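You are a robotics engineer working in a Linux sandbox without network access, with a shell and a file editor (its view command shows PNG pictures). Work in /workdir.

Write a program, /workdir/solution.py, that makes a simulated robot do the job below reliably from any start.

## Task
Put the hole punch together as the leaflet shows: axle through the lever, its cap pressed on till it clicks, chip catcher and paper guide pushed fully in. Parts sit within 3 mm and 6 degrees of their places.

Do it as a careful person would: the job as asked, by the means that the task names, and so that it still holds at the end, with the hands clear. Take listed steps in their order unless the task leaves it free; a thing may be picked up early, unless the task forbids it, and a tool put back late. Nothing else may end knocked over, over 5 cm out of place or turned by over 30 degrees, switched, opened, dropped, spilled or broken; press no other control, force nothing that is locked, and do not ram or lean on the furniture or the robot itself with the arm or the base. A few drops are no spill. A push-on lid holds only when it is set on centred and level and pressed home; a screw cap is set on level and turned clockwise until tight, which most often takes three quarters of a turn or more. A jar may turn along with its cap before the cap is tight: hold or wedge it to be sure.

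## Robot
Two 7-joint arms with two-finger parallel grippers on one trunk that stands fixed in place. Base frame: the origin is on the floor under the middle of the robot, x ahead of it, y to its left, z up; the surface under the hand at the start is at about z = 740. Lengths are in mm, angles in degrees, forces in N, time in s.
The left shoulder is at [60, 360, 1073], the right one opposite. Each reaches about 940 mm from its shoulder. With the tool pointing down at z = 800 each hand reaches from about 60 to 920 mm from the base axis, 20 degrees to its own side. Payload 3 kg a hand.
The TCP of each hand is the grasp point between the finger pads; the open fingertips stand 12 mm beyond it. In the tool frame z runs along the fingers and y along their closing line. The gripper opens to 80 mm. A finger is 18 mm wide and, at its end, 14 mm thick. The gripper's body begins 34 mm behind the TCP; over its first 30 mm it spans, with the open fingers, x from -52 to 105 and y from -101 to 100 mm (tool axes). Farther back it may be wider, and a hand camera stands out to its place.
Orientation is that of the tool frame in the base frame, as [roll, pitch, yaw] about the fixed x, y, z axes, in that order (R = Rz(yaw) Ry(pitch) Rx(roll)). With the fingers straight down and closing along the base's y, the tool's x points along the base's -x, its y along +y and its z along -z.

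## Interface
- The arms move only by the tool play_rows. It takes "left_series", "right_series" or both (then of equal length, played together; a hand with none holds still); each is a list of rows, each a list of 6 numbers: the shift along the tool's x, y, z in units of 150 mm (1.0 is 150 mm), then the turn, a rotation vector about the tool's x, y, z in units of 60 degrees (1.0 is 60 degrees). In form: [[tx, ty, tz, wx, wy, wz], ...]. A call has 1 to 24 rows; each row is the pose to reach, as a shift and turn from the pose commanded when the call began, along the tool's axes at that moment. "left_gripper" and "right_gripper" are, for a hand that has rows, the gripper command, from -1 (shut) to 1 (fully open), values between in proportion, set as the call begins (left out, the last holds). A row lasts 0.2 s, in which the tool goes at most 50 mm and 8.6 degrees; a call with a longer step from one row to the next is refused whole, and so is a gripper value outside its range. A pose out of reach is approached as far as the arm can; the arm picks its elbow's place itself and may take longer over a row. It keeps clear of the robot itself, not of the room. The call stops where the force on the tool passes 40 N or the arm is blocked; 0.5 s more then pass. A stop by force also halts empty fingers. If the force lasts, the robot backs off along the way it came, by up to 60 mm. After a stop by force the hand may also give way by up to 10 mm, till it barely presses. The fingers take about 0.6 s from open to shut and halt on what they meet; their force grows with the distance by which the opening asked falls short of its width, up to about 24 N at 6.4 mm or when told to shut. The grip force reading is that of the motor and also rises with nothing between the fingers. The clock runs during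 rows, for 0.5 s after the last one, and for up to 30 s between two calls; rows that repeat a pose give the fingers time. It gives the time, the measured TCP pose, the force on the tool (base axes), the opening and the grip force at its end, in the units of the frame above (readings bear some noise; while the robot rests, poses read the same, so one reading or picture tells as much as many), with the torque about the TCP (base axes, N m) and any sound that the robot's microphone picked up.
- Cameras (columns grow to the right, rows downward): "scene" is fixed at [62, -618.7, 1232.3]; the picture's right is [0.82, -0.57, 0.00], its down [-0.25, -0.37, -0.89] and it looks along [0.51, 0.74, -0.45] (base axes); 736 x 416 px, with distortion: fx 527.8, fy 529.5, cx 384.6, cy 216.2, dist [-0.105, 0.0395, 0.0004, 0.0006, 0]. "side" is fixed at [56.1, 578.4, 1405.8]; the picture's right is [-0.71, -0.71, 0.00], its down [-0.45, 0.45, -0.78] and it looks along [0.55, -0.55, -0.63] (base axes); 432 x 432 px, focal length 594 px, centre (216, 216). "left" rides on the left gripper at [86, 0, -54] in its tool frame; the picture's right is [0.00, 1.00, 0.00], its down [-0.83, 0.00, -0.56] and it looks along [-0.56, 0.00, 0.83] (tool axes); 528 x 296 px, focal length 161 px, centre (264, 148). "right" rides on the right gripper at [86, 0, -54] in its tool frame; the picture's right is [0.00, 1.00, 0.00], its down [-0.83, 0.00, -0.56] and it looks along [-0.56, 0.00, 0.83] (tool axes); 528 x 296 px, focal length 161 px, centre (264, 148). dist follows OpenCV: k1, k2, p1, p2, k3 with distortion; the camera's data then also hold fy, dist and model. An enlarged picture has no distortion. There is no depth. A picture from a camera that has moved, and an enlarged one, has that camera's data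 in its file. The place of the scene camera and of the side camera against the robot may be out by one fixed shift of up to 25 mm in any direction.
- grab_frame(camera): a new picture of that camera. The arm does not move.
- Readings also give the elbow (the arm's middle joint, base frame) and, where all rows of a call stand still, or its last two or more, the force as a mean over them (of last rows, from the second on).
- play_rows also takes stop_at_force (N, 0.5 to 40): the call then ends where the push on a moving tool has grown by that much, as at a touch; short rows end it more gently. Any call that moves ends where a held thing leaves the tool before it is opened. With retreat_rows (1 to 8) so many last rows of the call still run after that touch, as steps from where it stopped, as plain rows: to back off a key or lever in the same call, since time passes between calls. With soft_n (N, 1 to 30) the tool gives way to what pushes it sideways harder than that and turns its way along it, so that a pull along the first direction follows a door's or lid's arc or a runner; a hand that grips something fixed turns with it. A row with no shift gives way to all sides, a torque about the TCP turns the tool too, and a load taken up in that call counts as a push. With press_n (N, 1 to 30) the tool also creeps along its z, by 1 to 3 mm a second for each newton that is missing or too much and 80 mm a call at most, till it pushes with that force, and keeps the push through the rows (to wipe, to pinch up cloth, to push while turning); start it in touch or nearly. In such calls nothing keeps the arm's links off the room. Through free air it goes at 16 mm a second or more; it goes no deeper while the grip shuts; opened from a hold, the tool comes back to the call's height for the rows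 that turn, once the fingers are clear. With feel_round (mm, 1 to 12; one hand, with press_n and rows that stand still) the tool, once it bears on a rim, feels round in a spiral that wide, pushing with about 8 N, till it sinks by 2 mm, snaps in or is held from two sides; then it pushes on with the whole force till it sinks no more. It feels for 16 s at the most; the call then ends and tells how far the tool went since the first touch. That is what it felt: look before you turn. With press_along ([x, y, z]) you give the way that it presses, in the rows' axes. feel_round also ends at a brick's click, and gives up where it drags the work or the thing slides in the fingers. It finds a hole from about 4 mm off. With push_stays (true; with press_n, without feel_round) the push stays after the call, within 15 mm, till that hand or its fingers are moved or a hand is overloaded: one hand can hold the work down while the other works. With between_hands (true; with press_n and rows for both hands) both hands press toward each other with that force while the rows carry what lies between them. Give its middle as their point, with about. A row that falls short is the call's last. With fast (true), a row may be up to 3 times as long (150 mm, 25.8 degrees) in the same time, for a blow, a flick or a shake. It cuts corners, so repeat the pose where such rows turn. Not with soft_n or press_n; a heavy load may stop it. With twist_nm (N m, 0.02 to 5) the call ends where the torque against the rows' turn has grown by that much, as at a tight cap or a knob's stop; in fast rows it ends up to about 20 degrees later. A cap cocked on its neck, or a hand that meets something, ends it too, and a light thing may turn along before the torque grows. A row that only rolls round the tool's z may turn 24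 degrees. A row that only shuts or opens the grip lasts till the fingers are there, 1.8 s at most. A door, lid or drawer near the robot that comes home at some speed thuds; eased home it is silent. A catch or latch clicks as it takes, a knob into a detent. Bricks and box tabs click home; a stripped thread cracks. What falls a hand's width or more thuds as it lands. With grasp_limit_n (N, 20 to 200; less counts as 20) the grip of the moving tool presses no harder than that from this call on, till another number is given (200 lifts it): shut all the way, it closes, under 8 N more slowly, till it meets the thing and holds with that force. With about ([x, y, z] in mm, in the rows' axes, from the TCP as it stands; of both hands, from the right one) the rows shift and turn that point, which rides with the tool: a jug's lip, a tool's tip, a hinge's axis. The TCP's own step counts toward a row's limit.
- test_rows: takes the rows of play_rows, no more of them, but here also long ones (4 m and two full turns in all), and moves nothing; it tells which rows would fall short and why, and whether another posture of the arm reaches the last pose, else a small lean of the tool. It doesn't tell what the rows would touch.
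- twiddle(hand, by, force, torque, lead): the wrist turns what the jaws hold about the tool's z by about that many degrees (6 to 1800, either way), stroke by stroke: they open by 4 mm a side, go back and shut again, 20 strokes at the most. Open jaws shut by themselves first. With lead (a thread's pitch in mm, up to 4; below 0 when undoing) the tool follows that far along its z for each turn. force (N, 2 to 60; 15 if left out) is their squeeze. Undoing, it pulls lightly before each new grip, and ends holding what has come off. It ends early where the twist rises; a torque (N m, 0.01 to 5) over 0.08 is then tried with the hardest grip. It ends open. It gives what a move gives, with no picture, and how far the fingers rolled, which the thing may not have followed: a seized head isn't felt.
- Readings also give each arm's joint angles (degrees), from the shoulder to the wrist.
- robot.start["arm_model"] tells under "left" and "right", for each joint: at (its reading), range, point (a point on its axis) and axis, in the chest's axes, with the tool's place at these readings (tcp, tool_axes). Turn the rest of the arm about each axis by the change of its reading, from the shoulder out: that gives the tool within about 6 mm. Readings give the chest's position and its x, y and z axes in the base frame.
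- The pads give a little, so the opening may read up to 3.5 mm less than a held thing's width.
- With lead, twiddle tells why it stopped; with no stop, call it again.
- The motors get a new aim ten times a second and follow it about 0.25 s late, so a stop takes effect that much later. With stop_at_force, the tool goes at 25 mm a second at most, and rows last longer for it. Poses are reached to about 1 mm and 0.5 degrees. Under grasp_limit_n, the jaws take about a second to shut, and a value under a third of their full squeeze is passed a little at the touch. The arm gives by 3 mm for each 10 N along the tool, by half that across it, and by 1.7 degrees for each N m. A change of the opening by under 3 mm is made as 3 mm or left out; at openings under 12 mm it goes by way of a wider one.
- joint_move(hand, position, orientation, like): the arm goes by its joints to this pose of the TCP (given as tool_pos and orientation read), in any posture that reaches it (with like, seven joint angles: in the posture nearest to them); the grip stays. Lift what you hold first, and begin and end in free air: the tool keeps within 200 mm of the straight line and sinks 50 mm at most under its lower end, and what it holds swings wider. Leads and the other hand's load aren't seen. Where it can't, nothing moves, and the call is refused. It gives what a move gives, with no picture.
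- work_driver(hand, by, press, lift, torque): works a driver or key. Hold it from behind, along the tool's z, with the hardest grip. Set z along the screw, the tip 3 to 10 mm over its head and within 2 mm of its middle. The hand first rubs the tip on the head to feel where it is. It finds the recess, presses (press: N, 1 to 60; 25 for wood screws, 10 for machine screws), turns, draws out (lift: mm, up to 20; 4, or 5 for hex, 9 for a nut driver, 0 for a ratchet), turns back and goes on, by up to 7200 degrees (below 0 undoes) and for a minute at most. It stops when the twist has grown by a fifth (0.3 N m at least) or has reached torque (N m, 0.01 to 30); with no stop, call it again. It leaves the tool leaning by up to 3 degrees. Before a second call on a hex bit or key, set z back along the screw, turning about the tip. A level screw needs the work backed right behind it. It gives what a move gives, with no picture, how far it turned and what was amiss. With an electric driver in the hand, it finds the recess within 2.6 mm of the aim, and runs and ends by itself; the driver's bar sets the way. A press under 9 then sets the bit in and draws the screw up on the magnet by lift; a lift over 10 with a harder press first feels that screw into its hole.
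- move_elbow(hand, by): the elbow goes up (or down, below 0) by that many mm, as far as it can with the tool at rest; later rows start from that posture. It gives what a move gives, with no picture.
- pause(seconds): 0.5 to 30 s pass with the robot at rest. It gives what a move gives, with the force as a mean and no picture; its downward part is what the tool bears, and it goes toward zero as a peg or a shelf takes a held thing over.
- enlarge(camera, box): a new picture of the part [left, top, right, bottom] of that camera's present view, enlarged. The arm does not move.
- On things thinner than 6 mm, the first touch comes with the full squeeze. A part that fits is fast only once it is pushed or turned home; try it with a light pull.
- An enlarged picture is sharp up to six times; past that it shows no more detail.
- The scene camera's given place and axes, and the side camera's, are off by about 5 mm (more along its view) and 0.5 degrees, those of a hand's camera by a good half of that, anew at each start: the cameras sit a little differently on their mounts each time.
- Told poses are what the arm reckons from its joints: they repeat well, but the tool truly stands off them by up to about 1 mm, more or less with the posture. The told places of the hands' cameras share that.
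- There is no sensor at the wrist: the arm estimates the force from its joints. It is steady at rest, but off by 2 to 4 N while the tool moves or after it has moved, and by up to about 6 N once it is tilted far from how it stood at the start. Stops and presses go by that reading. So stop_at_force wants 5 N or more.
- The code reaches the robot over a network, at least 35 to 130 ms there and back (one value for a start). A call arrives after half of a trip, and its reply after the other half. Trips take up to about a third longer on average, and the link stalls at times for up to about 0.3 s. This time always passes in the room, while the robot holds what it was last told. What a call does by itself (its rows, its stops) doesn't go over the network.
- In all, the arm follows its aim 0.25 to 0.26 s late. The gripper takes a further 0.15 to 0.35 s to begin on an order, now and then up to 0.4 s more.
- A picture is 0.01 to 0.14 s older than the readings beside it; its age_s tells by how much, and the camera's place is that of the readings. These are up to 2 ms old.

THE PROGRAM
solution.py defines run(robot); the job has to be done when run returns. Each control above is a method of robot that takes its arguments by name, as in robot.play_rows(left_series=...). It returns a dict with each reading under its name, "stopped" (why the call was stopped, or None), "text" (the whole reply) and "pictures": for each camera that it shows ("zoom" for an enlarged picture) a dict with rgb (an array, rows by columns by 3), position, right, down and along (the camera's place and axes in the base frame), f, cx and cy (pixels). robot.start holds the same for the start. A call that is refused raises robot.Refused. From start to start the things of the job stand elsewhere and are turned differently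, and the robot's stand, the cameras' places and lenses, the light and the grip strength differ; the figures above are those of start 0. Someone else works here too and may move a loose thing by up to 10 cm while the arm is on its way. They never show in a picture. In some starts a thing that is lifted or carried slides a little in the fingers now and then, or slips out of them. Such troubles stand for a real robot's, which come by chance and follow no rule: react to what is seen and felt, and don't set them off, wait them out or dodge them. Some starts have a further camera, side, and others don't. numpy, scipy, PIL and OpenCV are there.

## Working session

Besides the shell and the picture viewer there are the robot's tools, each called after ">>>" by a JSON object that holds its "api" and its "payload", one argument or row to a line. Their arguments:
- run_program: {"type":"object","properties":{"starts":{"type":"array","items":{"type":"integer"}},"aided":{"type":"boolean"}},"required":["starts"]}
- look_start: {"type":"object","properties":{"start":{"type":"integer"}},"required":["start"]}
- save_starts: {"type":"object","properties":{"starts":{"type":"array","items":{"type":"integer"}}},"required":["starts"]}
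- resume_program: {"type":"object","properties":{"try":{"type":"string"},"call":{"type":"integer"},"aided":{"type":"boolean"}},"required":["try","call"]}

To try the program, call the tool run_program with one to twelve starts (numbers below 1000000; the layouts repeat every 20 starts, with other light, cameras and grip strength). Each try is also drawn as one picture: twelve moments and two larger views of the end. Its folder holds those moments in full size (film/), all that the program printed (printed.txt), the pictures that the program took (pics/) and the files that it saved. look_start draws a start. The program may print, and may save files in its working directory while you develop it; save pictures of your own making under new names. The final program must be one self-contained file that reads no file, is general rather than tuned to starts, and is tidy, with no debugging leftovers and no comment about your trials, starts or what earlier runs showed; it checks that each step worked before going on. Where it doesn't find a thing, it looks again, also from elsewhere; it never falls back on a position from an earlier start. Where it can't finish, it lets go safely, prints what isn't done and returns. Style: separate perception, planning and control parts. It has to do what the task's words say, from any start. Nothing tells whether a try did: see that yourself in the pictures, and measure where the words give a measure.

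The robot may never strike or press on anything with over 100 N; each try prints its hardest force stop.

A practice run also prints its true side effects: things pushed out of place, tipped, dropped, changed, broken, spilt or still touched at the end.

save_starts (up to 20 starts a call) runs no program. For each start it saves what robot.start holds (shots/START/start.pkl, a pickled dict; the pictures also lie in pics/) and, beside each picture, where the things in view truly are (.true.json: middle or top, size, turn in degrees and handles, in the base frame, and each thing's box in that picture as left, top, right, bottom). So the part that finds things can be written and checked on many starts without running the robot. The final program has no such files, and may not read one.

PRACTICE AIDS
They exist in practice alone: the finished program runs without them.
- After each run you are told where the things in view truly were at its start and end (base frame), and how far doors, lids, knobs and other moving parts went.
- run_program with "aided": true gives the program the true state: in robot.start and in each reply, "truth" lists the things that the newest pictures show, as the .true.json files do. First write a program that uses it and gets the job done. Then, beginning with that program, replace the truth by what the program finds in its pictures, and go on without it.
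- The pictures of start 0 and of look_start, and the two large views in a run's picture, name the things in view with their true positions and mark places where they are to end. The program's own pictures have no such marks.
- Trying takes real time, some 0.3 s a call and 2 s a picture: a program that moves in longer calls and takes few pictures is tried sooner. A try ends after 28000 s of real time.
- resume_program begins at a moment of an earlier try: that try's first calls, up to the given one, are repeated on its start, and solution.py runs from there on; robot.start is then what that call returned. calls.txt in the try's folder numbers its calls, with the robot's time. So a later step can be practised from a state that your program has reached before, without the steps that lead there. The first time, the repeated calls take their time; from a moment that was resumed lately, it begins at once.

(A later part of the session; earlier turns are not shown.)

```bash
cd /workdir/dev; cat src/30_kinematics.py src/32_clearance.py src/34_grasps.py src/36_routes.py
```

```text
# ======================================================================================================================
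# Planning: kinematics
# ======================================================================================================================

class Kinematics:
    """One arm's joints, worked for many postures at once."""

    EASY = np.array([0, 10, 0, 110, 0, 60, -45.0])
    PULL = np.array([0.4, 0, 1, 0, 0.6, 0.1, 0.05])
    ARM_BALLS = ((1, 2, 0.5, 75), (1, 2, 1, 75), (3, 4, 0, 75), (3, 4, 0.25, 70), (3, 4, 0.5, 65), (3, 4, 0.75, 65), (3, 4, 1, 70))
    HAND_BALLS = np.array([(0, 0, -215, 65), (0, 0, -140, 52), (-15, 0, -72, 48), (4, 62, -72, 55), (4, -62, -72, 55),
                           (92, 0, -68, 28), (0, 20, -12, 26), (0, -20, -12, 26)], float)
    RADII = np.r_[[ball[3] for ball in ARM_BALLS], HAND_BALLS[:, 3]]

    def __init__(self, start, hand):
        model = start["arm_model"][hand]
        chest = pose(start["chest position"], np.array(start["chest axes"], float).T)
        self.zero = np.array(model["at"], float)
        self.low, self.high = np.array(model["range"], float).T
        self.anchors = apply(chest, model["point"])
        self.axes = unit(np.array(model["axis"], float) @ chest[:3, :3].T)
        self.tool = chest @ pose(model["tcp"], Rotation.from_matrix(np.array(model["tool_axes"], float).T).as_matrix())

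    def forward(self, angles):
        """Tool poses, and the joints' anchor points and axes."""
        turns = np.radians(angles - self.zero)
        rotation, shift = np.tile(np.eye(3), (len(angles), 1, 1)), np.zeros((len(angles), 3))
        anchors, axes = [], []
        for anchor, axis, angle in zip(self.anchors, self.axes, turns.T):
            anchors.append(rotation @ anchor + shift)
            axes.append(rotation @ axis)
            cross = np.cross(np.eye(3), axis)
            rotation = rotation @ (np.eye(3) + np.sin(angle)[:, None, None] * cross
                                   + (1 - np.cos(angle))[:, None, None] * (cross @ cross))
            shift = anchors[-1] - rotation @ anchor
        tools = np.tile(np.eye(4), (len(angles), 1, 1))
        tools[:, :3, :3], tools[:, :3, 3] = rotation, shift
        return tools @ self.tool, np.stack(anchors, axis=1), np.stack(axes, axis=1)

    def balls(self, angles):
        """The centres of balls that enclose the arm and the hand."""
        tools, anchors, _ = self.forward(np.atleast_2d(angles))
        links = [anchors[:, a] + share * (anchors[:, b] - anchors[:, a]) for a, b, share, _ in self.ARM_BALLS]
        hand = self.HAND_BALLS[:, :3] @ tools[:, :3, :3].transpose(0, 2, 1) + tools[:, None, :3, 3]
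        return np.concatenate([np.stack(links, axis=1), hand], axis=1)

    def solve(self, targets, angles, rounds=26):
        """Postures for the target poses, found from the given ones, and whether each reaches its target."""
        angles = np.array(np.broadcast_to(angles, (len(targets), 7)), float)
        low, high = self.low + 4, self.high - 4
        for step in range(rounds + 1):
            tools, anchors, axes = self.forward(angles)
            twist = Rotation.from_matrix(targets[:, :3, :3] @ tools[:, :3, :3].transpose(0, 2, 1)).as_rotvec()
            error = np.hstack([(targets[:, :3, 3] - tools[:, :3, 3]) / 300, twist])
            if step == rounds:
                return angles, np.linalg.norm(error, axis=1) < 0.004
            jacobian = np.concatenate([np.cross(axes, tools[:, None, :3, 3] - anchors) / 300, axes], axis=2)
            crowding = np.maximum(low + 25 - angles, 0) - np.maximum(angles - high + 25, 0)
            wish = np.radians(0.12 * self.PULL * (self.EASY - angles) + 0.3 * crowding) * (step < rounds - 4)
            freedom = np.clip(np.minimum(angles - low, high - angles) / 8, 0.05, 1)[..., None]
            left = error - np.einsum("nj,njk->nk", wish, jacobian)
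            gram = jacobian.transpose(0, 2, 1) @ (jacobian * freedom) + 1e-3 * np.eye(6)
            change = wish + ((jacobian * freedom) @ np.linalg.solve(gram, left[..., None]))[..., 0]
            change *= np.minimum(1, 0.4 / np.maximum(np.abs(change).max(axis=1, keepdims=True), 1e-9))
            angles = np.clip(angles + np.degrees(change), low, high)

    def strain(self, angles):
        """How awkward postures are: near joint limits, stretched out, or with the elbow swung aside."""
        room = np.minimum(angles - self.low, self.high - angles)
        return (np.sum(np.maximum(1 - room / 25, 0) ** 2, axis=1) * 2 + np.maximum(1 - (angles[:, 3] - 27) / 25, 0) ** 2
                + (angles[:, 2] / 70) ** 2 + (angles[:, 4] / 130) ** 2)

    def postures(self, targets):
        """The easiest posture for each target, and its strain (infinite where it is out of reach)."""
        seeds = [self.EASY + (0, 0, 0, 0, bend, 0, roll) for bend, roll in ((0, -70), (0, 70), (90, -80), (-90, 80))]
        angles, reached = self.solve(np.tile(targets, (len(seeds), 1, 1)), np.repeat(seeds, len(targets), axis=0))
        strain = np.where(reached, self.strain(angles), np.inf).reshape(len(seeds), -1)
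        best = strain.argmin(axis=0), np.arange(len(targets))
        return angles.reshape(len(seeds), -1, 7)[best], strain[best]


# ======================================================================================================================
# Planning: clearance
# ======================================================================================================================

STILL = np.zeros((1, 3))


class Terrain:
    """The heights of everything on the table, also widened by several margins."""

    MARGINS = (1, 3, 7, 18)
    SIZE = np.array([1000, 1400])
    FINGER_COSTS = np.array([np.inf, 0.8, 0.25, 0, 0])
    PALM_COSTS = np.array([np.inf, np.inf, 0.8, 0.25, 0])
    PALM = np.vstack([SHAPES["palm"].skin(9.0), SHAPES["camera"].skin(7.0)])

    def __init__(self, scene, without=()):
        self.origin = np.round(scene.board[:2, 3] - self.SIZE / 2)
        self.heights = np.full(self.SIZE, scene.table, np.float32)
        np.maximum.at(self.heights, self.cells(scene.clutter), scene.clutter[:, 2])
        self.heights = cv2.dilate(self.heights, np.ones((15, 15)))
        for shape, place in scene.surroundings() + scene.solids(without):
            self.add(shape, place @ pose(-6 * X) if shape is SHAPES["leaflet"] else place)
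        discs = [cv2.getStructuringElement(cv2.MORPH_ELLIPSE, (2 * margin + 1,) * 2) for margin in self.MARGINS]
        self.widened = np.dstack([cv2.dilate(self.heights, disc) for disc in discs])

    def cells(self, points):
        return tuple(np.moveaxis(np.clip(points[..., :2] - self.origin + 0.5, 0, self.SIZE - 1).astype(int), -1, 0))

    def add(self, shape, place):
        for planes, rings in zip(shape.planes @ inverse(place), shape.rings):
            rows, columns = (slice(c.min(), c.max() + 1) for c in self.cells(apply(place, np.vstack(rings))))
            x, y = np.ogrid[rows, columns]
            a, b, c, d = np.unique(planes, axis=0).T[..., None, None]
            c = np.where(np.abs(c) < 1e-4, 1e-4, c)
            levels = -(a * (x + self.origin[0]) + b * (y + self.origin[1]) + d) / c
            top, bottom = np.where(c > 0, levels, np.inf).min(axis=0), np.where(c < 0, levels, -np.inf).max(axis=0)
            self.heights[rows, columns] = np.maximum(self.heights[rows, columns], np.where(top > bottom, top, 0))

    def room(self, points, shifts=STILL):
        """For each shift of the points, how many of the margins they keep from everything."""
        near = points[points[:, 2] + shifts[:, 2].min() < self.widened[self.cells(points)][:, -1]]
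        moved = near + shifts[:, None]
        return (moved[..., 2:] > self.widened[self.cells(moved)]).all(axis=1).sum(axis=1)

    def hand_costs(self, tool, opening, shifts=STILL):
        """How tight it is for the hand at each shift of a pose; infinite where it would touch."""
        fingers = apply(tool, fingers_shape(round(opening)).skin(5.0))
        return (self.FINGER_COSTS[self.room(fingers - 1.2 * Z, shifts)]
                + self.PALM_COSTS[self.room(apply(tool, self.PALM) - 4 * Z, shifts)])

    def flat_spots(self, radius, near, count):
        """Places with nothing round them within the radius, the nearest to a point first."""
        steps = cv2.morphologyEx(self.heights, cv2.MORPH_GRADIENT, np.ones((3, 3))) > 0.3
        free = cv2.distanceTransform((~steps).astype(np.uint8), cv2.DIST_L2, 5)[::10, ::10]
        spots = np.argwhere(free > radius) * 10 + self.origin
        for _ in range(count):
            spot = spots[np.linalg.norm(spots - near, axis=1).argmin()]
            yield np.r_[spot, self.heights[self.cells(spot)]]
            spots = spots[np.linalg.norm(spots - spot, axis=1) > 80]


def arm_gaps(arm, angles, other_angles, terrain):
    """For each posture, how far the arm keeps from the other arm and its forearm from the things on the table."""
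    balls, radii = arm.kinematics.balls(angles), Kinematics.RADII
    apart = np.linalg.norm(balls[:, :, None] - arm.other.kinematics.balls(other_angles), axis=3) - radii[:, None] - radii
    links = len(Kinematics.ARM_BALLS)
    rims = balls[:, :links, None] + radii[:links, None, None] * np.array([-Z, X - 0.5 * Z, Y - 0.5 * Z, -Y - 0.5 * Z])
    above = rims[..., 2] - terrain.widened[terrain.cells(rims)][..., -1]
    return np.minimum(apart.min(axis=(1, 2)), above.min(axis=(1, 2)))


def reach_costs(arm, tools, other_angles, terrain):
    """How awkward each tool pose is for the arm, with the other arm in the given posture."""
    angles, strain = arm.kinematics.postures(tools)
    gaps = arm_gaps(arm, angles, other_angles, terrain)
    leans = np.degrees(np.arccos(np.clip(-tools[:, 2, 2], -1, 1)))
    return strain + np.where(gaps < 12, np.inf, 3 * np.maximum(1 - gaps / 80, 0) ** 2) + 0.5 * (leans / 60) ** 2


# ======================================================================================================================
# Planning: grasps and transfers
# ======================================================================================================================

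# The lines on which the pads can bear: a frame at the line's middle whose y is the closing line, the line's length, and
# the part's width there.
GRIPS = {
    "spring": [(pose((9.75, 0, 0)), 19.5, 13.7), (pose((9.75, 0, 0)) @ turn(Z, 90), 10, 19.5)],
    "pin": [(pose((43.1, 0, 0)), 9.8, 15.7)],
    "lever": [(pose((67, 0, 8.7)) @ turn(Y, -15), 18, 34)],
    "axle": [(pose((140.2, 0, 0)), 14.3, 17.9)],
    "cap": [(pose((8.4, 0, 0)), 16.8, 17.8)],
    "catcher": [(pose((123, 0, 14)), 15.8, 30.4)],
    "guide": [(pose((137.4, 0, 15)), 12.8, 21.4)],
}
SLACK = 11.0


class Seat:
    """Where a part belongs on the frame, and how it gets there.

    It is lined up at each of the `stages`, distances from home of which the first two leave it clear of the frame, and
    may be let go as far as `short` from home. `brace` is where the other hand's fingertips hold the frame against the
    push, and their opening.
    """

    def __init__(self, place, way, stages, hands=("left", "right"), short=0.0, brace=None):
        self.pose, self.way, self.stages, self.hands, self.short, self.brace = place, way, stages, hands, short, brace

    def before(self, distance):
        return shifted(self.pose, -distance * self.way)


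SEATS = {
    "spring": [Seat(pose((15, y, 44.6)) @ UPRIGHT, -Z, (20, 8)) for y in (-40, 40)],
    "pin": [Seat(pose((15, y, 26.2)) @ UPRIGHT, -Z, (55, 43, 23)) for y in (-40, 40)],
    "lever": [Seat(pose((57, 0, 79.1)) @ turn(Z, 180), -Z, (44, 32, 11))],
    "axle": [Seat(pose((57, 72, 79.1)) @ turn(Z, -90), Y, (150, 138, 117), ("right",), 0, ((57, 61, 79), 18))],
    "cap": [Seat(pose((57, 61.5, 79.1)) @ turn(Z, 90), -Y, (27, 15), ("left",), 0, ((57, -75.3, 79), 0))],
    "catcher": [Seat(pose((15, 54.2, 4.4)) @ turn(Z, -90), Y, (132, 120, 101), ("right",), 45, ((15, 61, 15), 24))],
    "guide": [Seat(pose((-43.4, -18, 4.4)) @ turn(Z, 90), -Y, (96, 84, 65), ("left",), 0, ((-43.4, -61, 15), 24))],
}


class Grasps:
    """Grasps of a part that differ only by a shift: a tool pose in the part's frame, the shifts, and their costs."""

    SHIFTS = np.array([(x, 0, z) for x in range(-6, 11, 2) for z in range(11)], float)

    def __init__(self, kind, grip, angle, yaw):
        line, length, self.width = grip
        self.tool = line @ turn(Y, angle) @ hand_pose((0, 0, 0), yaw)
        self.shifts = self.SHIFTS * (1, 1, 1 if abs(angle) <= 90 else -1) @ line[:3, :3].T
        back, shifts = inverse(self.tool), (self.shifts @ self.tool[:3, :3])[:, None]
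        contact = apply(back @ line, np.outer(np.linspace(-0.5, 0.5, 21) * length, X)) - shifts
        inset = np.min([9 - np.abs(contact[..., 0]), 12 - contact[..., 2], contact[..., 2] + 7], axis=0)
        bearing = np.clip(inset / 4, 0, 1).mean(axis=1) * length
        self.costs = np.where(bearing > 2.5, 8 / np.maximum(bearing, 1), np.inf) - 0.01 * inset.max(axis=1)
        skin = apply(back, SHAPES[kind].skin(7.0))
        for shape, margin in ((fingers_shape(round(self.width + 6)), 1), (SHAPES["palm"], 4), (SHAPES["camera"], 4)):
            near = skin[shape.distance(skin) < 20]
            if len(near):
                self.costs[shape.distance((near - shifts).reshape(-1, 3)).reshape(len(shifts), -1).min(axis=1) < margin] = np.inf


@functools.cache
def grasps_of(kind):
    angles = np.arange(-90, 91, 11.25) if kind in ROUND else np.arange(-180, 180, 15)
    families = [Grasps(kind, grip, angle, yaw) for grip in GRIPS[kind] for angle in angles for yaw in (0, 180)]
    return [family for family in families if np.isfinite(family.costs).any()]


def equivalents(kind, place):
    """The poses in which a part would look the same."""
    places = [levelled(kind, place) @ turn(X, spin) for spin in range(0, 360, 18)] if kind in ROUND else [place]
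    return places + [p @ pose((19.5, 0, 0)) @ turn(Z, 180) for p in places] * (kind == "spring")


def rate_holds(arm, terrain, kind, places):
    """For every grasp, the cost of holding the part at the best of these places, and which place that is."""
    families = grasps_of(kind)
    table = np.full((len(places), len(families), len(Grasps.SHIFTS)), np.inf)
    least = np.full(len(families), np.inf)
    tools = np.array(places)[:, None] @ np.array([family.tool for family in families])
    chosen = np.argwhere((tools[..., 2, 2] < -0.35) & (np.abs(tools[..., 2, 1]) < 0.4))
    if len(chosen):
        candidates = tools[tuple(chosen.T)]
        costs = reach_costs(arm, candidates, arm.other.parked, terrain) + 2 * np.abs(candidates[:, 2, 1])
        for (i, j), cost in zip(chosen[costs.argsort()], np.sort(costs)):
            if cost < least[j] + 0.1:
                usable = np.isfinite(families[j].costs)
                shifts = families[j].shifts[usable] @ places[i][:3, :3].T
                table[i, j, usable] = cost + terrain.hand_costs(tools[i, j], families[j].width + SLACK, shifts)
                least[j] = table[:, j].min()
    return table.min(axis=0), table.argmin(axis=0)


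class Transfer:
    """An arm's best way of taking a part from one of its equivalent poses to one of several others."""

    def __init__(self, arm, kind, origins, goals, takes, gives):
        families = grasps_of(kind)
        costs = np.array([family.costs for family in families]) + takes[0] + gives[0]
        best = np.unravel_index(costs.argmin(), costs.shape)
        family = families[best[0]]
        self.arm, self.cost, self.width = arm, costs[best], family.width
        self.seat, self.short = None, 0.0
        self.grasp = shifted(family.tool, family.shifts[best[1]])
        self.origin, self.goal = origins[takes[1][best]], goals[gives[1][best]]


def resting_poses(scene, terrain, kind):
    """Free places at which a part can be put down to be gripped anew."""
    shape = SHAPES[kind]
    postures = [turn(Z, heading) for heading in range(0, 360, 45)] + [UPRIGHT] * (kind in ("spring", "cap"))
    for spot in terrain.flat_spots(shape.extent + 30, scene.board[:2, 3] * (1, 0.5) - (130, 0), 3):
        for posture in postures:
            yield scene.settle(kind, pose(spot) @ posture @ pose(-shape.middle), 10 * (kind in ("pin", "axle", "lever")))


def plan_transfer(scene, arms, thing, seats):
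    """How to take a part to a free seat, or else to a place from which it can go there next."""
    kind, terrain = thing.kind, Terrain(scene, [thing])
    origins = equivalents(kind, thing.pose)
    takes = {arm: rate_holds(arm, terrain, kind, origins) for arm in arms}
    endings = []
    for seat, arm in itertools.product(seats, arms):
        for short in {seat.short, seat.short / 2, 0} if arm.hand in seat.hands else ():
            goals = equivalents(kind, scene.frame @ seat.before(short))
            costs, which = rate_holds(arm, terrain, kind, goals)
            endings.append((arm, goals, (costs + short / 100, which), seat, short))

    def onward(places, holds):
        plans = [Transfer(arm, kind, places, goals, holds[arm], gives) for arm, goals, gives, _, _ in endings]
        for plan, ending in zip(plans, endings):
            plan.seat, plan.short = ending[3:]
        return min(plans, key=lambda plan: plan.cost)

    best = onward(origins, takes)
    least = best.cost - 2.5
    for place in resting_poses(scene, terrain, kind) if best.cost > 5 else ():
        places = equivalents(kind, place)
        holds = {arm: rate_holds(arm, terrain, kind, places) for arm in arms}
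        first = min((Transfer(arm, kind, origins, places, takes[arm], holds[arm]) for arm in arms), key=lambda plan: plan.cost)
        cost = 0.5 * first.cost + onward(places, holds).cost
        if cost < least:
            best, least = first, cost
    return best if np.isfinite(best.cost) else None


def tool_for(kind, grip, goal, tool):
    """The tool pose that brings a part, held at `grip`, to a goal; a round part spins as little as can be from `tool`."""
    if kind in ROUND:
        held = tool @ grip
        swing = turn(np.cross(held[:3, 0], goal[:3, 0]), angle_between(held[:3, 0], goal[:3, 0]))
        goal = pose(goal[:3, 3], swing[:3, :3] @ held[:3, :3])
    return goal @ inverse(grip)


# ======================================================================================================================
# Planning: viewpoints, pushes and routes
# ======================================================================================================================

def plan_view(arm, terrain, focus, subjects, blockers, taken, distances):
    """The tool pose from which the arm's camera best sees the subjects, from a new direction.

    A subject is a shape, its pose, and how far from the focus its edges count. `taken` are earlier camera places.
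    """
    tools = []
    for yaw, elevation, distance in itertools.product(range(0, 360, 20), (20, 35, 50, 65, 82), distances):
        tool = hand_pose((0, 0, 0), yaw, 48 - elevation)
        tools.append(shifted(tool, focus - apply(tool @ MOUNT, distance * unit((0, -0.14, 1)))))
    costs = 0.6 * reach_costs(arm, np.array(tools), arm.other.angles, terrain)
    for i in np.flatnonzero(np.isfinite(costs)):
        eye = apply(tools[i], MOUNT[:3, 3])
        costs[i] += terrain.hand_costs(shifted(tools[i], -15 * Z), arm.opening)[0] + 0.6 * np.log(np.linalg.norm(eye - focus))
        costs[i] -= sum(0.8 * np.log(0.1 + np.sin(np.radians(angle_between(eye - focus, old - focus))) ** 2) for old in taken)
        for shape, place, radius in subjects if np.isfinite(costs[i]) else ():
            near = np.flatnonzero(np.linalg.norm(apply(place, shape.points) - focus, axis=1) < radius)
            near, local = near[::len(near) // 90 + 1], apply(inverse(place), eye)
            points = shape.edge_points(local, near)
            seen = ~shape.hides(points, local) & ~hidden(apply(place, points), eye, blockers, shape)
            costs[i] -= np.log(0.01 + np.mean(seen * np.linalg.norm(np.cross(shape.tangents[near], unit(points - local)), axis=1)))
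    return tools[costs.argmin()] if np.isfinite(costs.min()) else None


def plan_touch(arm, terrain, point, direction, opening, other_angles):
    """The tool pose whose fingertips bear on a point of an upright face, pushing along a level direction."""
    heading = np.degrees(np.arctan2(direction[1], direction[0]))
    tools = []
    for tilt, side, rise in itertools.product((20, 30, 40, 50, 60), (1, -1), (0, 3)):
        tool = hand_pose((0, 0, 0), heading + 90 - 90 * side, side * tilt)
        tools.append(shifted(tool, point + rise * Z - apply(tool, (-9 * side, 0, 12))))
    costs = reach_costs(arm, np.array(tools), other_angles, terrain) + np.tile([0, 0.3], len(tools) // 2)
    costs += [terrain.hand_costs(shifted(tool, -4 * direction), opening)[0] for tool in tools]
    return tools[costs.argmin()] if np.isfinite(costs.min()) else None


def plan_route(arm, terrain, target):
    """Poses that lead to the target: up, across at the least height that is clear, and down; and the last posture."""
    goal = arm.kinematics.postures(target[None])[0][0]
    (lean, yaw), (last_lean, last_yaw) = lean_and_yaw(arm.tool), lean_and_yaw(target)
    swung = [lean_and_yaw(tool)[1] for tool in arm.kinematics.forward(np.linspace(arm.angles, goal, 12))[0]]
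    last_yaw += 360 * round((np.unwrap([yaw] + swung, period=360)[-1] - last_yaw) / 360)
    start, end = arm.tool[:3, 3], target[:3, 3]
    count = int(max(np.linalg.norm(end - start) / (34 if arm.load else 45), (abs(last_yaw - yaw) + np.linalg.norm(last_lean - lean)) / 7)) + 2
    shares = np.linspace(0, 1, count)
    turns = [nudge(np.r_[0, 0, 0, lean + t * (last_lean - lean)]) @ hand_pose((0, 0, 0), yaw + t * (last_yaw - yaw)) for t in shares]
    outline = [terrain.PALM, fingers_shape(round(arm.opening)).skin(5.0)]
    if arm.load:
        outline.append(apply(arm.load.pose, arm.load.shape.skin(7.0)))
    outline = np.vstack(outline)
    for height in np.arange(min(start[2], end[2]), 1250, 20):
        first, last = np.maximum(start, (-np.inf, -np.inf, height)), np.maximum(end, (-np.inf, -np.inf, height))
        across_poses = [shifted(rotation, first + t * (last - first)) for rotation, t in zip(turns, shares)]
        if any(terrain.room(apply(tool, outline) - 10 * Z)[0] < len(terrain.MARGINS) for tool in across_poses):
            continue
        poses = between(arm.tool, across_poses[0], 30) + across_poses[1:] + between(across_poses[-1], target, 30)
        angles, reached = arm.kinematics.solve(np.array(poses), np.linspace(arm.angles, goal, len(poses)), 25)
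        if reached.mean() > 0.85 and arm_gaps(arm, angles, arm.other.angles, terrain).min() > 0:
            return poses, goal
    return None, goal
```

```bash
cd /workdir/dev; cat src/40_arm.py src/50_cell.py src/60_job.py
```

```text
# ======================================================================================================================
# Control: one arm
# ======================================================================================================================

class Setback(Exception):
    """Something did not go as planned."""


class Arm:
    """An arm with its gripper and camera; `load` is the body that it holds."""

    def __init__(self, robot, hand):
        self.robot, self.hand = robot, hand
        self.side = 1 if hand == "left" else -1
        self.kinematics = Kinematics(robot.start, hand)
        self.home = hand_pose((430, self.side * 440, 1100), -self.side * 25, -15)
        self.parked = self.kinematics.postures(self.home[None])[0][0]
        self.mount, self.load, self.other, self.station = MOUNT, None, None, object()
        self.read(robot.start)

    def read(self, reply):
        rotation = Rotation.from_euler("xyz", reply[self.hand + "_orientation"], degrees=True).as_matrix()
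        self.tool = pose(reply[self.hand + "_tool_pos"], rotation)
        self.angles = np.array(reply[self.hand + "_joint angles"], float)
        self.opening = reply[self.hand + "_gripper_width"]
        self.force = np.array(reply[self.hand + "_force"], float)

    def call(self, control, **arguments):
        """Runs one of the robot's controls; returns why it was stopped, if it was."""
        try:
            self.reply = control(**arguments)
        except self.robot.Refused as refusal:
            raise Setback(f"a move was refused: {refusal}") from refusal
        for arm in (self, self.other):
            arm.read(self.reply)
        return self.reply["stopped"]

    def play(self, poses, **options):
        for first in range(0, len(poses), 24):
            rows = [(as_six(inverse(self.tool) @ p) / np.repeat([150, 60], 3)).tolist() for p in poses[first:first + 24]]
            stopped = self.call(self.robot.play_rows, **{self.hand + "_series": rows}, **options)
            if stopped:
                return stopped
        return None

    def line(self, target, step=30.0, **options):
        return self.play(between(self.tool, target, step, step / 4) + [target], **options)

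    def shift(self, offset, step=30.0, **options):
        return self.line(shifted(self.tool, offset), step, **options)

    def reach(self, target, step=10.0, **options):
        """Moves straight to a pose nearby and takes up what is left of the way."""
        stopped = self.line(target, step, **options)
        for _ in range(2):
            distance, angle = gap(self.tool, target)
            if not stopped and distance + 2 * angle > 0.6:
                stopped = self.line(target, step, **options)
        return stopped

    def jaws(self, opening):
        self.play([self.tool] * 3, **{self.hand + "_gripper": float(np.clip(opening / 40 - 1, -1, 1))})

    def solids(self):
        """The hand's shapes and poses, with its load."""
        opening = round(self.opening)
        return [(fingers_shape(opening), self.tool), (SHAPES["palm"], self.tool)] + (
            [(self.load.shape, self.tool @ self.load.pose)] if self.load else [])

    def enlargement(self, centre, zoom):
        half = np.round(WIDE_SIZE / zoom / 2)
        centre = np.round(np.clip(centre, half, WIDE_SIZE - half))
        box = [int(v) for v in np.r_[centre - half, centre + half]]
        return self.robot.enlarge(camera=self.hand, box=box)["pictures"]["zoom"]

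    def framing(self, points):
        """The middle and the zoom of the largest enlargement that shows these points."""
        local = apply(inverse(self.tool @ self.mount), points)
        pixels = np.clip(WIDE_SIZE / 2 + WIDE_FOCAL * local[:, :2] / np.maximum(local[:, 2:], 20), 0, WIDE_SIZE)
        zoom = np.min(WIDE_SIZE / (np.ptp(pixels, axis=0) + 4))
        return (pixels.min(axis=0) + pixels.max(axis=0)) / 2, np.clip(zoom, 1.2, 6)

    def view(self, picture, blockers=()):
        tools = {arm.hand: arm.tool for arm in (self, self.other)}
        blockers = list(blockers) + self.solids() + self.other.solids() + [(SHAPES["camera"], self.other.tool)]
        return View(picture, self.tool @ self.mount, tools, self.station, blockers)

    def wide_view(self):
        return self.view(self.robot.grab_frame(camera=self.hand)["pictures"][self.hand])

    def calibrate(self):
        """Finds the camera's true pose on the tool from pictures of the fingers."""
        shots = []
        for opening, zoom in ((14, 4.0), (80, 2.3)):
            self.jaws(opening)
            self.play([self.tool] * 3)
            shots.append((View(self.enlargement((264, 218), zoom), np.eye(4)), self.opening))
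        self.mount = fit_mount(shots)


# ======================================================================================================================
# Control: both arms at the table
# ======================================================================================================================

def cube(centre, half):
    return centre + half * np.array(list(itertools.product((-1, 1), repeat=3)))


class Cell:
    """The two arms and what is known of the table; moves among the things and looks at them."""

    def __init__(self, robot):
        self.arms = left, right = Arm(robot, "left"), Arm(robot, "right")
        left.other, right.other = right, left
        self.scene = Scene()

    def travel(self, arm, target, terrain=None, tolerance=3):
        """Takes a hand to a pose, over whatever is in the way."""
        terrain = terrain or Terrain(self.scene)
        poses, posture = plan_route(arm, terrain, target)
        if poses is None:
            self.park(arm, terrain)
            poses, posture = plan_route(arm, terrain, target)
        if poses is None:
            raise Setback("there is no clear way")
        self.follow(arm, poses)
        if max(gap(arm.tool, target)) > tolerance:
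            above = shifted(target, max(1020 - target[2, 3], 0) * Z)
            arm.shift(max(1020 - arm.tool[2, 3], 0) * Z)
            angles = Rotation.from_matrix(above[:3, :3]).as_euler("xyz", degrees=True)
            arm.call(arm.robot.joint_move, hand=arm.hand, position=above[:3, 3].tolist(), orientation=angles.tolist(),
                     like=posture.tolist())
            self.follow(arm, between(arm.tool, target, 30))
        if max(gap(arm.tool, target)) > tolerance:
            raise Setback("the arm does not get there")

    @staticmethod
    def follow(arm, poses):
        arm.station = object()
        stopped = arm.play(poses + poses[-1:] * 2)
        if stopped:
            raise Setback(f"a move was stopped: {stopped}")

    def park(self, arm, terrain=None):
        if gap(arm.tool, arm.home)[0] > 10:
            poses, _ = plan_route(arm, terrain or Terrain(self.scene), arm.home)
            if poses is None:
                above = shifted(arm.tool, max(1000 - arm.tool[2, 3], 0) * Z)
                poses = between(arm.tool, above, 30) + between(above, arm.home)
            self.follow(arm, poses)

    def picture(self, arm, points):
        return arm.view(arm.enlargement(*arm.framing(points)), self.scene.solids())

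    def face(self, arm, focus, subjects, taken=(), distances=(190, 250, 320), terrain=None):
        """Brings a camera to where it sees the subjects well."""
        terrain = terrain or Terrain(self.scene)
        other = arm.other
        _, joints, _ = other.kinematics.forward(other.angles[None])
        forearm = Shape()
        forearm.round(joints[0, 3], joints[0, 4], 65, edges=False)
        blockers = self.scene.solids() + other.solids() + [(SHAPES["camera"], other.tool), (forearm.finish(), np.eye(4))]
        tool = plan_view(arm, terrain, focus, subjects, blockers, [view.camera[:3, 3] for view in taken], distances)
        if tool is None:
            raise Setback("there is no place to look from")
        self.travel(arm, tool, terrain, 40)

    def get_bearings(self):
        """Calibrates the cameras and finds the frame roughly."""
        for arm in self.arms:
            arm.shift(max(1100 - arm.tool[2, 3], 0) * Z)
            self.follow(arm, between(arm.tool, hand_pose((560, arm.side * 260, 1130), 0, -21)))
            arm.calibrate()
        for x in (560, 400, 700):
            for arm in self.arms:
                self.follow(arm, between(arm.tool, hand_pose((x, arm.side * 260, 1130), 0, -21)))
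            spot = blue_spot([arm.wide_view() for arm in self.arms], TABLE_HEIGHT + BOARD_THICKNESS)
            if spot is not None:
                self.scene.board = self.scene.frame = pose(spot)
                return
        raise Setback("the frame is not to be seen")

    def survey(self):
        """Finds the frame and all loose parts from above."""
        scene, first = self.scene, self.scene.leaflet is None
        centre = scene.board[:3, 3]
        for arm in sorted(self.arms, key=lambda arm: arm.side * (arm.tool[1, 3] - centre[1])):
            target = hand_pose(centre + (-50 if first else -15, arm.side * 170, 380), 0, -21)
            if first:
                self.follow(arm, between(arm.tool, target))
            else:
                self.travel(arm, target)
            arm.jaws(80)
        wides = [arm.wide_view() for arm in self.arms]
        views = [arm.view(stitch([arm.enlargement((u, v), 4) for v in (37, 100, 163) for u in (204, 324)])) for arm in self.arms]
        spot = blue_spot(wides, centre[2])
        frame = None if spot is None else find_frame(views, spot)
        if frame is None:
            raise Setback("the frame is not to be seen")
        if first:
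            scene.board = find_board(views, frame)
            scene.leaflet, scene.clutter = find_leaflet(scene, wides), find_clutter(scene, wides)
        scene.move_frame(frame)
        find_parts(scene, views)

    def inspect(self, thing):
        """Looks at a loose part from two sides; tells whether it is there, and corrects its pose."""
        scene, kind = self.scene, thing.kind
        arm = self.arms[0 if thing.middle[1] > 0.6 * scene.board[1, 3] else 1]
        self.park(arm.other)
        views = []
        for _ in range(2):
            self.face(arm, thing.middle, [(thing.shape, thing.pose, np.inf)], views, (170, 220, 280))
            views.append(self.picture(arm, np.vstack([cube(corner, 9) for corner in apply(thing.pose, thing.shape.corners)])))
        views.sort(key=lambda view: view.camera[2, 2])
        if kind in ("spring", "pin", "cap"):
            rotations = postures_of(kind)
        else:
            rotations = [flattened(thing.pose, 0) @ turn(Z, more) for more in (-2, 0, 2, 180)]
        found = identify(scene, kind, views, thing.middle, rotations, 8)
        thing.pose, thing.share = found.pose, found.share
        return found.share > 0.28


# ======================================================================================================================
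# The job
# ======================================================================================================================

STEPS = ("spring", "spring", "pin", "pin", "lever", "axle", "cap", "catcher", "guide")
IN_HAND = (2, 0.3, 2, 1, 5, 1)
ON_BOARD = (3, 3, 1.2, 0.15, 0.15, 1)


class Assembly(Cell):
    """Picks the parts up and fits them."""

    def locate(self, kind):
        """A loose part of this kind, seen from close by."""
        for _ in range(3):
            for thing in self.scene.loose(kind):
                if self.inspect(thing):
                    return thing
                self.scene.things.remove(thing)
            self.survey()
        raise Setback(f"no {kind} is to be found")

    def pick(self, thing, plan):
        arm, scene = plan.arm, self.scene
        self.park(arm.other)
        target = plan.origin @ plan.grasp
        up = unit(Z - target[:3, 1] * target[2, 1])
        arm.jaws(plan.width + SLACK + 1)
        self.travel(arm, shifted(target, 35 * up))
        view = self.picture(arm, np.vstack([cube(corner, 6) for corner in apply(thing.pose, thing.shape.corners)]))
        body = Body(thing.shape, plan.origin, (1.5, 1.5, 0.1, 0.2, 0.2, 2))
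        body.search([view], (5, 5, 0, 0, 0, 0), np.ones(6), 1)
        if body.share(refine([view], [body], (1.5, 1, 0.7), view.station)) < 0.15:
            raise Setback(f"the {thing.kind} is no longer there")
        thing.pose = body.pose
        target = body.pose @ plan.grasp
        arm.line(shifted(target, 20 * up))
        if arm.reach(target, 5, stop_at_force=8) and gap(arm.tool, target)[0] > 2:
            raise Setback(f"the fingers met something at the {thing.kind}")
        arm.jaws(0)
        if not plan.width - 4.5 < arm.opening < plan.width + 2:
            raise Setback(f"the {thing.kind} is not gripped")
        scene.things.remove(thing)
        arm.load = Body(thing.shape, inverse(plan.grasp), IN_HAND, arm.hand)
        if arm.shift(30 * Z, 8):
            raise Setback(f"the {thing.kind} did not come up")

    def let_go(self, arm, thing, width):
        thing.pose = arm.tool @ arm.load.pose
        arm.jaws(width + SLACK - 2)
        arm.load = None
        self.scene.things.append(thing)
        arm.shift(40 * Z, 10)

    def put_down(self, thing, plan):
        arm = plan.arm
        target = plan.goal @ plan.grasp
        self.travel(arm, shifted(target, 20 * Z))
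        arm.line(shifted(target, 0.5 * Z), 4, stop_at_force=6)
        self.let_go(arm, thing, plan.width)

    def measure(self, arm, frame, views):
        """Fits the frame and the part in the hand to pictures of both."""
        frame.search(views, (9, 9, 0, 0, 0, 3), np.full(6, 1.5), 1.5)
        views = refine(views, [frame], (3, 2, 1.2), arm.station)
        swing = 80 / max(np.linalg.norm(apply(arm.load.pose, arm.load.shape.corners), axis=1).max(), 20)
        arm.load.search(views, (6, 0, 6, 0, 12, 0), (1.2, 1, 1.2, 1, swing, 1), 1.2)
        views = refine(views, [frame, arm.load], (2, 1.5, 1, 0.7, 0.5), arm.station)
        if frame.share(views) < 0.25:
            raise Setback("the frame is not where it was")
        if arm.load.share(views) < 0.12:
            raise Setback("the part is not in the hand as it should be")
        self.scene.move_frame(frame.pose)

    def insert(self, thing, plan):
        """Takes the held part to its seat, lines it up stage by stage, and lets it go there."""
        arm, helper, seat, scene = plan.arm, plan.arm.other, plan.seat, self.scene
        frame = Body(SHAPES["frame"], scene.frame, ON_BOARD)

        def tool_at(distance, like=None):
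            return tool_for(thing.kind, arm.load.pose, frame.pose @ seat.before(distance), arm.tool if like is None else like)

        def pictures(camera):
            held = apply(arm.tool @ arm.load.pose, thing.shape.corners)
            zones = [np.vstack([held, cube(focus, 50)]), cube(focus, 25)] if thing.shape.extent > 50 else [np.vstack([held, cube(focus, 32)])]
            return [self.picture(camera, zone) for zone in zones[:1 if camera is arm else 2]]

        self.travel(arm, tool_at(seat.stages[0], plan.goal @ plan.grasp))
        focus = (frame.pose @ seat.before(seat.stages[1]))[:3, 3]
        views = pictures(arm)
        for _ in range(2):
            subjects = [(frame.shape, frame.pose, 40), (thing.shape, arm.tool @ arm.load.pose, 70)]
            self.face(helper, focus, subjects, views)
            views += pictures(helper)
        self.measure(arm, frame, views)
        for last, stage in zip(seat.stages, seat.stages[1:]):
            arm.reach(tool_at(last))
            if arm.reach(tool_at(stage), 4, stop_at_force=8):
                raise Setback(f"the {thing.kind} does not go in")
            self.measure(arm, frame, pictures(arm) + pictures(helper))
        arm.reach(tool_at(seat.stages[-1]))
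        if seat.brace:
            self.brace(helper, seat, frame.pose)
            arm.line(tool_at(plan.short + 6), 5, stop_at_force=20)
            arm.line(tool_at(plan.short - 8 * (plan.short == 0)), 1, stop_at_force=25)
        else:
            arm.line(tool_at(0.8), 3, stop_at_force=7)
        self.let_go(arm, thing, plan.width)
        thing.seat = seat.pose
        if seat.brace:
            helper.shift(12 * frame.pose[:3, :3] @ seat.way)
        scene.move_frame(frame.pose)

    def touch(self, arm, point, direction, opening, short):
        """Brings the fingertips up to an upright face, to stop short of it by so much."""
        terrain = Terrain(self.scene)
        target = plan_touch(arm, terrain, point, direction, opening, arm.other.angles)
        if target is None:
            raise Setback("there is no room for the fingers")
        arm.jaws(opening)
        self.travel(arm, shifted(target, -10 * direction), terrain)
        arm.reach(shifted(target, -short * direction), 3, stop_at_force=8)

    def brace(self, arm, seat, frame):
        point, opening = seat.brace
        self.touch(arm, apply(frame, point), -frame[:3, :3] @ seat.way, opening, 0.5)

    def fit(self, kind):
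        for _ in range(3):
            thing = self.locate(kind)
            seats = [seat for seat in SEATS[kind] if not any(other.seat is seat.pose for other in self.scene.things)]
            plan = plan_transfer(self.scene, self.arms, thing, seats)
            if plan is None:
                raise Setback(f"the {kind} cannot be gripped")
            self.pick(thing, plan)
            if plan.seat:
                return self.insert(thing, plan)
            self.put_down(thing, plan)


def run(robot):
    assembly = Assembly(robot)
    assembly.get_bearings()
    assembly.survey()
    for kind in STEPS:
        assembly.fit(kind)
    for arm in assembly.arms:
        assembly.park(arm)
```

```bash
cd /workdir/dev; cat dbg.py build.py show.py t10.py t11.py lib.py ed.py
```

```text
# ---- development tracing
import time, pickle, traceback, os
np.set_printoptions(precision=2, suppress=True, linewidth=200)
_T0 = time.time(); _N = [0]; _LOG = []
_F = open('trace.txt', 'w')
def _say(*a): print('[%d|%.0f]' % (_N[0], time.time() - _T0), *a, flush=True, file=_F)
def _desc(T):
    l, y = lean_and_yaw(T); z = T[:3, 2]
    return '%s lean%.0f@%.0f yaw%.0f' % (np.round(T[:3, 3]).astype(int), np.linalg.norm(l), np.degrees(np.arctan2(z[1], z[0])), y)
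def _wrap(cls, name, after=None, before=None):
    f = getattr(cls, name) if cls else globals()[name]
    def g(*a, **k):
        b = before(*a, **k) if before else None
        r = f(*a, **k)
        if after: after(r, b, *a, **k)
        return r
    if cls: setattr(cls, name, g)
    else: globals()[name] = g
def _draw(views, bodies, name):
    ims = []
    for v in views:
        im = np.clip(v.rgb[:, :, ::-1] * min(2.0, 120 / v.rgb.mean()), 0, 255).astype(np.uint8).copy()
        for b in bodies:
            s = Sighting(v, b.shape, b.carrier(v) @ b.pose, 0.3)
            for p, o, w in zip(s.pixels, s.offsets, s.strengths):
                cv2.circle(im, (int(p[0] * 8), int(p[1] * 8)), 7, (0, 255, 0) if abs(o) < 1.3 and w > 0.1 else (255, 0, 255), -1, cv2.LINE_AA, 3)
        ims.append(cv2.resize(im, (528, 296))[::-1, ::-1])
    cols = min(3, len(ims)); ims += [0 * ims[0]] * (-len(ims) % cols)
    cv2.imwrite('d%03d_%s.jpg' % (_N[0], name), np.vstack([np.hstack(ims[i:i + cols]) for i in range(0, len(ims), cols)]), [1, 90])
_KIND = {id(s): k for k, s in SHAPES.items()}
def _pack(v):
    return dict(rgb=np.clip(v.rgb, 0, 255).astype(np.uint8), f=v.focal, cx=v.centre[0] + .5, cy=v.centre[1] + .5, camera=v.camera, tools=v.tools, station=id(v.station),
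                blockers=[(_KIND.get(id(s)) or 2 * np.abs(s.corners[:, 1]).min(), p) for s, p in v.blockers])
_KEEP = []
def _keep(kind, views, **k):
    _KEEP.extend(v.station for v in views)
    pickle.dump(dict(views=[_pack(v) for v in views], **k), open('v%03d_%s.pkl' % (_N[0], kind), 'wb'))
def _scene(sc): return (sc.frame, sc.board, sc.leaflet, sc.clutter, [(t.kind, t.pose, t.seat is not None) for t in sc.things])
def _call(r, b, arm, control, **k):
    _N[0] += 1
    snd = [l for l in arm.reply['text'].split('\n') if 'sound' in l.lower() or 'short' in l.lower() or 'reach' in l.lower()]
    if r or snd or 'stop_at_force' in k and k['stop_at_force'] > 10 or 'position' in k:
        _say('  call', arm.hand, {a: v for a, v in k.items() if 'series' not in a}, 'stopped:', r, snd, arm.tool[:3, 3], 'F', arm.force, 'Fo', arm.other.force, 'w', arm.opening)
    if any('reach' in l for l in snd): _say('   angles', arm.angles, arm.other.angles, 'gap', (np.linalg.norm(arm.kinematics.balls(arm.angles)[0][:, None] - arm.other.kinematics.balls(arm.other.angles)[0], axis=2) - Kinematics.RADII[:, None] - Kinematics.RADII).min())
_wrap(Arm, 'call', _call)
def _count(*a, **k): _N[0] += 1
_wrap(Arm, 'enlargement', _count); _wrap(Arm, 'wide_view', _count)
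_wrap(Arm, 'calibrate', lambda r, b, a: _say('mount', a.hand, as_six(inverse(MOUNT) @ a.mount)))
_wrap(Arm, 'reach', lambda r, b, a, t, *x, **k: max(gap(a.tool, t)) > 0.6 and _say('  reach left', as_six(inverse(t) @ a.tool), 'F', a.force))
_wrap(Arm, 'jaws', lambda r, b, a, o: o == 0 and _say('  shut', a.hand, a.opening, a.reply[a.hand + '_finger_force']))
_wrap(Cell, 'survey', lambda r, b, c: _say('survey', as_six(c.scene.frame), ' '.join('%s%s %.2f' % (t.kind, np.round(t.middle).astype(int), t.share) for t in c.scene.things if t.seat is None)))
_LAST = {}
_wrap(None, 'refine', lambda r, b, v, bodies, *a, **k: _LAST.update(views=r, bodies=bodies, raw=v))
def _inspect(r, b, c, t):
    _say('inspect', t.kind, r, t.middle, 'axis', t.pose[:3, 0], 'share %.2f' % t.share)
    _draw(_LAST['raw'], [Body(t.shape, t.pose, None)], 'inspect_' + t.kind); _keep('inspect', _LAST['raw'], part=t.kind, before=b, after=t.pose, scene=_scene(c.scene))
_wrap(Cell, 'inspect', _inspect, lambda c, t: t.pose)
def _plan(p, b, sc, arms, t, seats):
    pickle.dump((_scene(sc), t.kind, t.pose), open('p%03d_plan.pkl' % _N[0], 'wb'))
    _say('plan', t.kind, p and '%s %.1f %s -> %s g%s %s' % (p.arm.hand, p.cost, _desc(p.origin @ p.grasp), _desc(p.goal @ p.grasp), p.grasp[:3, 3], 'short %.0f' % p.short if p.seat else 'STAGING'))
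_wrap(None, 'plan_transfer', _plan)
def _share(r, b, body, views):
    k = _KIND[id(body.shape)]
    _say('  share', k, '%.2f' % r, as_six(body.pose) if not body.hand else 'in hand %s' % np.r_[body.pose[:3, 3], body.pose[:3, 0]])
    if k != 'frame': _draw(views, _LAST['bodies'], k)
_wrap(Body, 'share', _share)
def _premeasure(c, arm, frame, views):
    _keep('measure', views, frame=frame.pose, load=arm.load.pose, part=_KIND[id(arm.load.shape)], hand=arm.hand, trusted=id(arm.station))
    return frame.pose, arm.load.pose
_wrap(Assembly, 'measure', lambda r, b, c, arm, frame, views: _say('measure dframe', as_six(inverse(b[0]) @ frame.pose), 'dload', as_six(arm.load.pose @ inverse(b[1])), 'part', (inverse(frame.pose) @ arm.tool @ arm.load.pose)[:3, [3, 0]].T.ravel()), _premeasure)
_wrap(Cell, 'face', lambda r, b, c, arm, *a, **k: _say('  face', arm.hand, _desc(arm.tool)))
_wrap(Assembly, 'touch', lambda r, b, c, arm, *a, **k: _say('  touch', arm.hand, _desc(arm.tool), arm.force))
_wrap(Setback, '__init__', lambda r, b, e, *a: _say('SETBACK', *a))
_run = run
def run(robot):
    try: _run(robot)
    except Exception: _say(traceback.format_exc()[-900:])
import sys,glob,os
D=os.path.dirname(os.path.abspath(__file__))
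def text(extra=(),skip=()):
    t=''.join(open(f).read() for f in sorted(glob.glob(D+'/src/*.py')) if not any(k in f for k in skip))
    return t+''.join('\n'+open(f).read() for f in extra)
if __name__=='__main__':
    open(D+'/../solution.py','w').write(text(sys.argv[1:]))
import sys,glob,cv2,numpy as np
run=sorted(glob.glob('/workdir/runs/'+sys.argv[1]+'*'))[-1]
fs=[f for p in sys.argv[2:] for f in sorted(glob.glob(run+'/d'+p+'*.jpg'))]
tiles=[]
for f in fs:
    im=cv2.imread(f)
    for y in range(0,im.shape[0],296):
        for x in range(0,im.shape[1],528):
            t=im[y:y+296,x:x+528].copy()
            if t.mean()>2:
                cv2.putText(t,f.split('/')[-1][:-4],(3,14),0,0.5,(0,255,255),1);tiles.append(t)
cols=3 if len(tiles)>4 else 2
tiles+=[0*tiles[0]]*(-len(tiles)%cols)
cv2.imwrite('/tmp/m.png',np.vstack([np.hstack(tiles[i:i+cols]) for i in range(0,len(tiles),cols)]));print(len(tiles))
from lib import *
import time,sys,os
S=pickle.load(open('survey.pkl','rb'))
NM={'return spring':'spring','punch pin':'pin','punch lever':'lever','lever axle':'axle','axle cap':'cap','chip catcher':'catcher','paper guide':'guide'}
for s in map(int,sys.argv[1:]):
    d=S[s];sc=Scene();F=d['F'];t0=time.time()
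    W=[View(d[h][2],d[h][1]) for h in('left','right')];V=[View(d[h][0],d[h][1],station=h) for h in('left','right')]
    spot=blue_spot(W,748);fr=find_frame(V,spot);t1=time.time();sc.board=find_board(V,fr);sc.move_frame(fr)
    print(s,'spot',spot-F,'frame',as_six(shifted(fr,-F)),'board',as_six(shifted(sc.board,-F)),'%.1f %.1f'%(t1-t0,time.time()-t1))
    sc.leaflet=find_leaflet(sc,W);sc.clutter=find_clutter(sc,W);t0=time.time()
    find_parts(sc,V)
    print('  ',' | '.join('%s %.0f %.2f e%.0f'%(t.kind,t.evidence,t.share,min([np.linalg.norm(t.middle-q['centre']) for q in d['truth'] if NM.get(q['name'])==t.kind]+[999])) for t in sc.things),'%.0fs'%(time.time()-t0))
    pickle.dump((sc.frame,sc.board,sc.leaflet,sc.clutter,[(t.kind,t.pose) for t in sc.things]),open(f'/workdir/dev/scene{s}.pkl','wb'))
from lib import *
import time,sys
class A:
    def __init__(s,st,h):
        s.hand=h;s.side=1 if h=='left' else -1;s.kinematics=Kinematics(st,h);s.load=None;s.opening=30
        s.tool=hand_pose((430,s.side*440,1100),-s.side*25,-15);s.parked=s.angles=s.kinematics.postures(s.tool[None])[0][0]
def desc(T):
    l,y=lean_and_yaw(T);z=T[:3,2];return 'lean%2.0f@%4.0f yaw%4.0f cam%s'%(np.linalg.norm(l),np.degrees(np.arctan2(z[1],z[0])),y,'low' if T[2,0]<-.01 else 'high')
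def load(s):
    sc=Scene();sc.frame,sc.board,sc.leaflet,sc.clutter,th=pickle.load(open(f'scene{s}.pkl','rb'));sc.things=[Thing(*t) for t in th]
    st=pickle.load(open(f'../shots/{s%20}/start.pkl','rb'));arms=[A(st,'left'),A(st,'right')];arms[0].other,arms[1].other=arms[1],arms[0]
    return sc,arms
if __name__=='__main__':
  for s in map(int,sys.argv[1:]):
    sc,arms=load(s);print('==',s,sc.frame[:3,3])
    for kind in 'spring spring pin pin lever axle cap catcher guide'.split():
        if not sc.loose(kind): continue
        th=sc.loose(kind)[0];seats=[q for q in SEATS[kind] if not any(np.allclose(q.pose,t.seat) for t in sc.fitted(kind))]
        for leg in range(3):
            t0=time.time();p=plan_transfer(sc,arms,th,seats)
            if p is None: print(kind,'NO PLAN',th.middle-sc.frame[:3,3],th.pose[:3,0]);break
            print('%-7s %-5s %.1f'%(kind,p.arm.hand,p.cost),np.round(th.middle-sc.frame[:3,3]),'ax%.1f'%th.pose[2,0],'|',desc(p.origin@p.grasp),'|',desc(p.goal@p.grasp),'| g',p.grasp[:3,3],'' if p.seat else 'STAGE %s'%np.round(p.goal[:3,3]),'%.0fs'%(time.time()-t0))
            th.pose=p.goal
            if p.seat: break
        th.seat=(p.seat if p and p.seat else seats[0]).pose;sc.move_frame(sc.frame)
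import build,json,glob,pickle
open('/tmp/_sol.py','w').write(build.text())
exec(compile(build.text(),'/tmp/_sol.py','exec'))
from mont import mont
np.set_printoptions(precision=2,suppress=True,linewidth=170)
def loadview(f,hand=None):
    c=json.load(open(f[:-4]+'.json'));c['rgb']=cv2.imread(f)[:,:,::-1].copy()
    return View(c,pose(c['position'],Rotation.from_matrix(np.column_stack([c['right'],c['down'],c['along']])).as_matrix()),hand)
def draw(items,scale=2,gain=1.0,reach=3):
    out={}
    for v,sh,rel in items:
        if id(v) not in out: out[id(v)]=cv2.resize(np.clip(v.rgb[:,:,::-1]*gain,0,255).astype(np.uint8),None,fx=scale,fy=scale,interpolation=cv2.INTER_CUBIC)
        s=Sighting(v,sh,rel,reach)
        for p,o,w in zip(s.pixels,s.offsets,s.strengths):
            q=(p+.5)*scale-.5
            cv2.circle(out[id(v)],(int(q[0]*8),int(q[1]*8)),8,(0,255,0) if abs(o)<1.2 and w>0.1 else (255,0,255),-1,cv2.LINE_AA,3)
    return list(out.values())
def sub(f,*pairs):
    f='/workdir/dev/src/'+f if '/' not in f and f[0].isdigit() else f
    s=open(f).read()
    for a,b in zip(pairs[::2],pairs[1::2]):
        assert a in s,(f,a)
        s=s.replace(a,b)
    open(f,'w').write(s)
```

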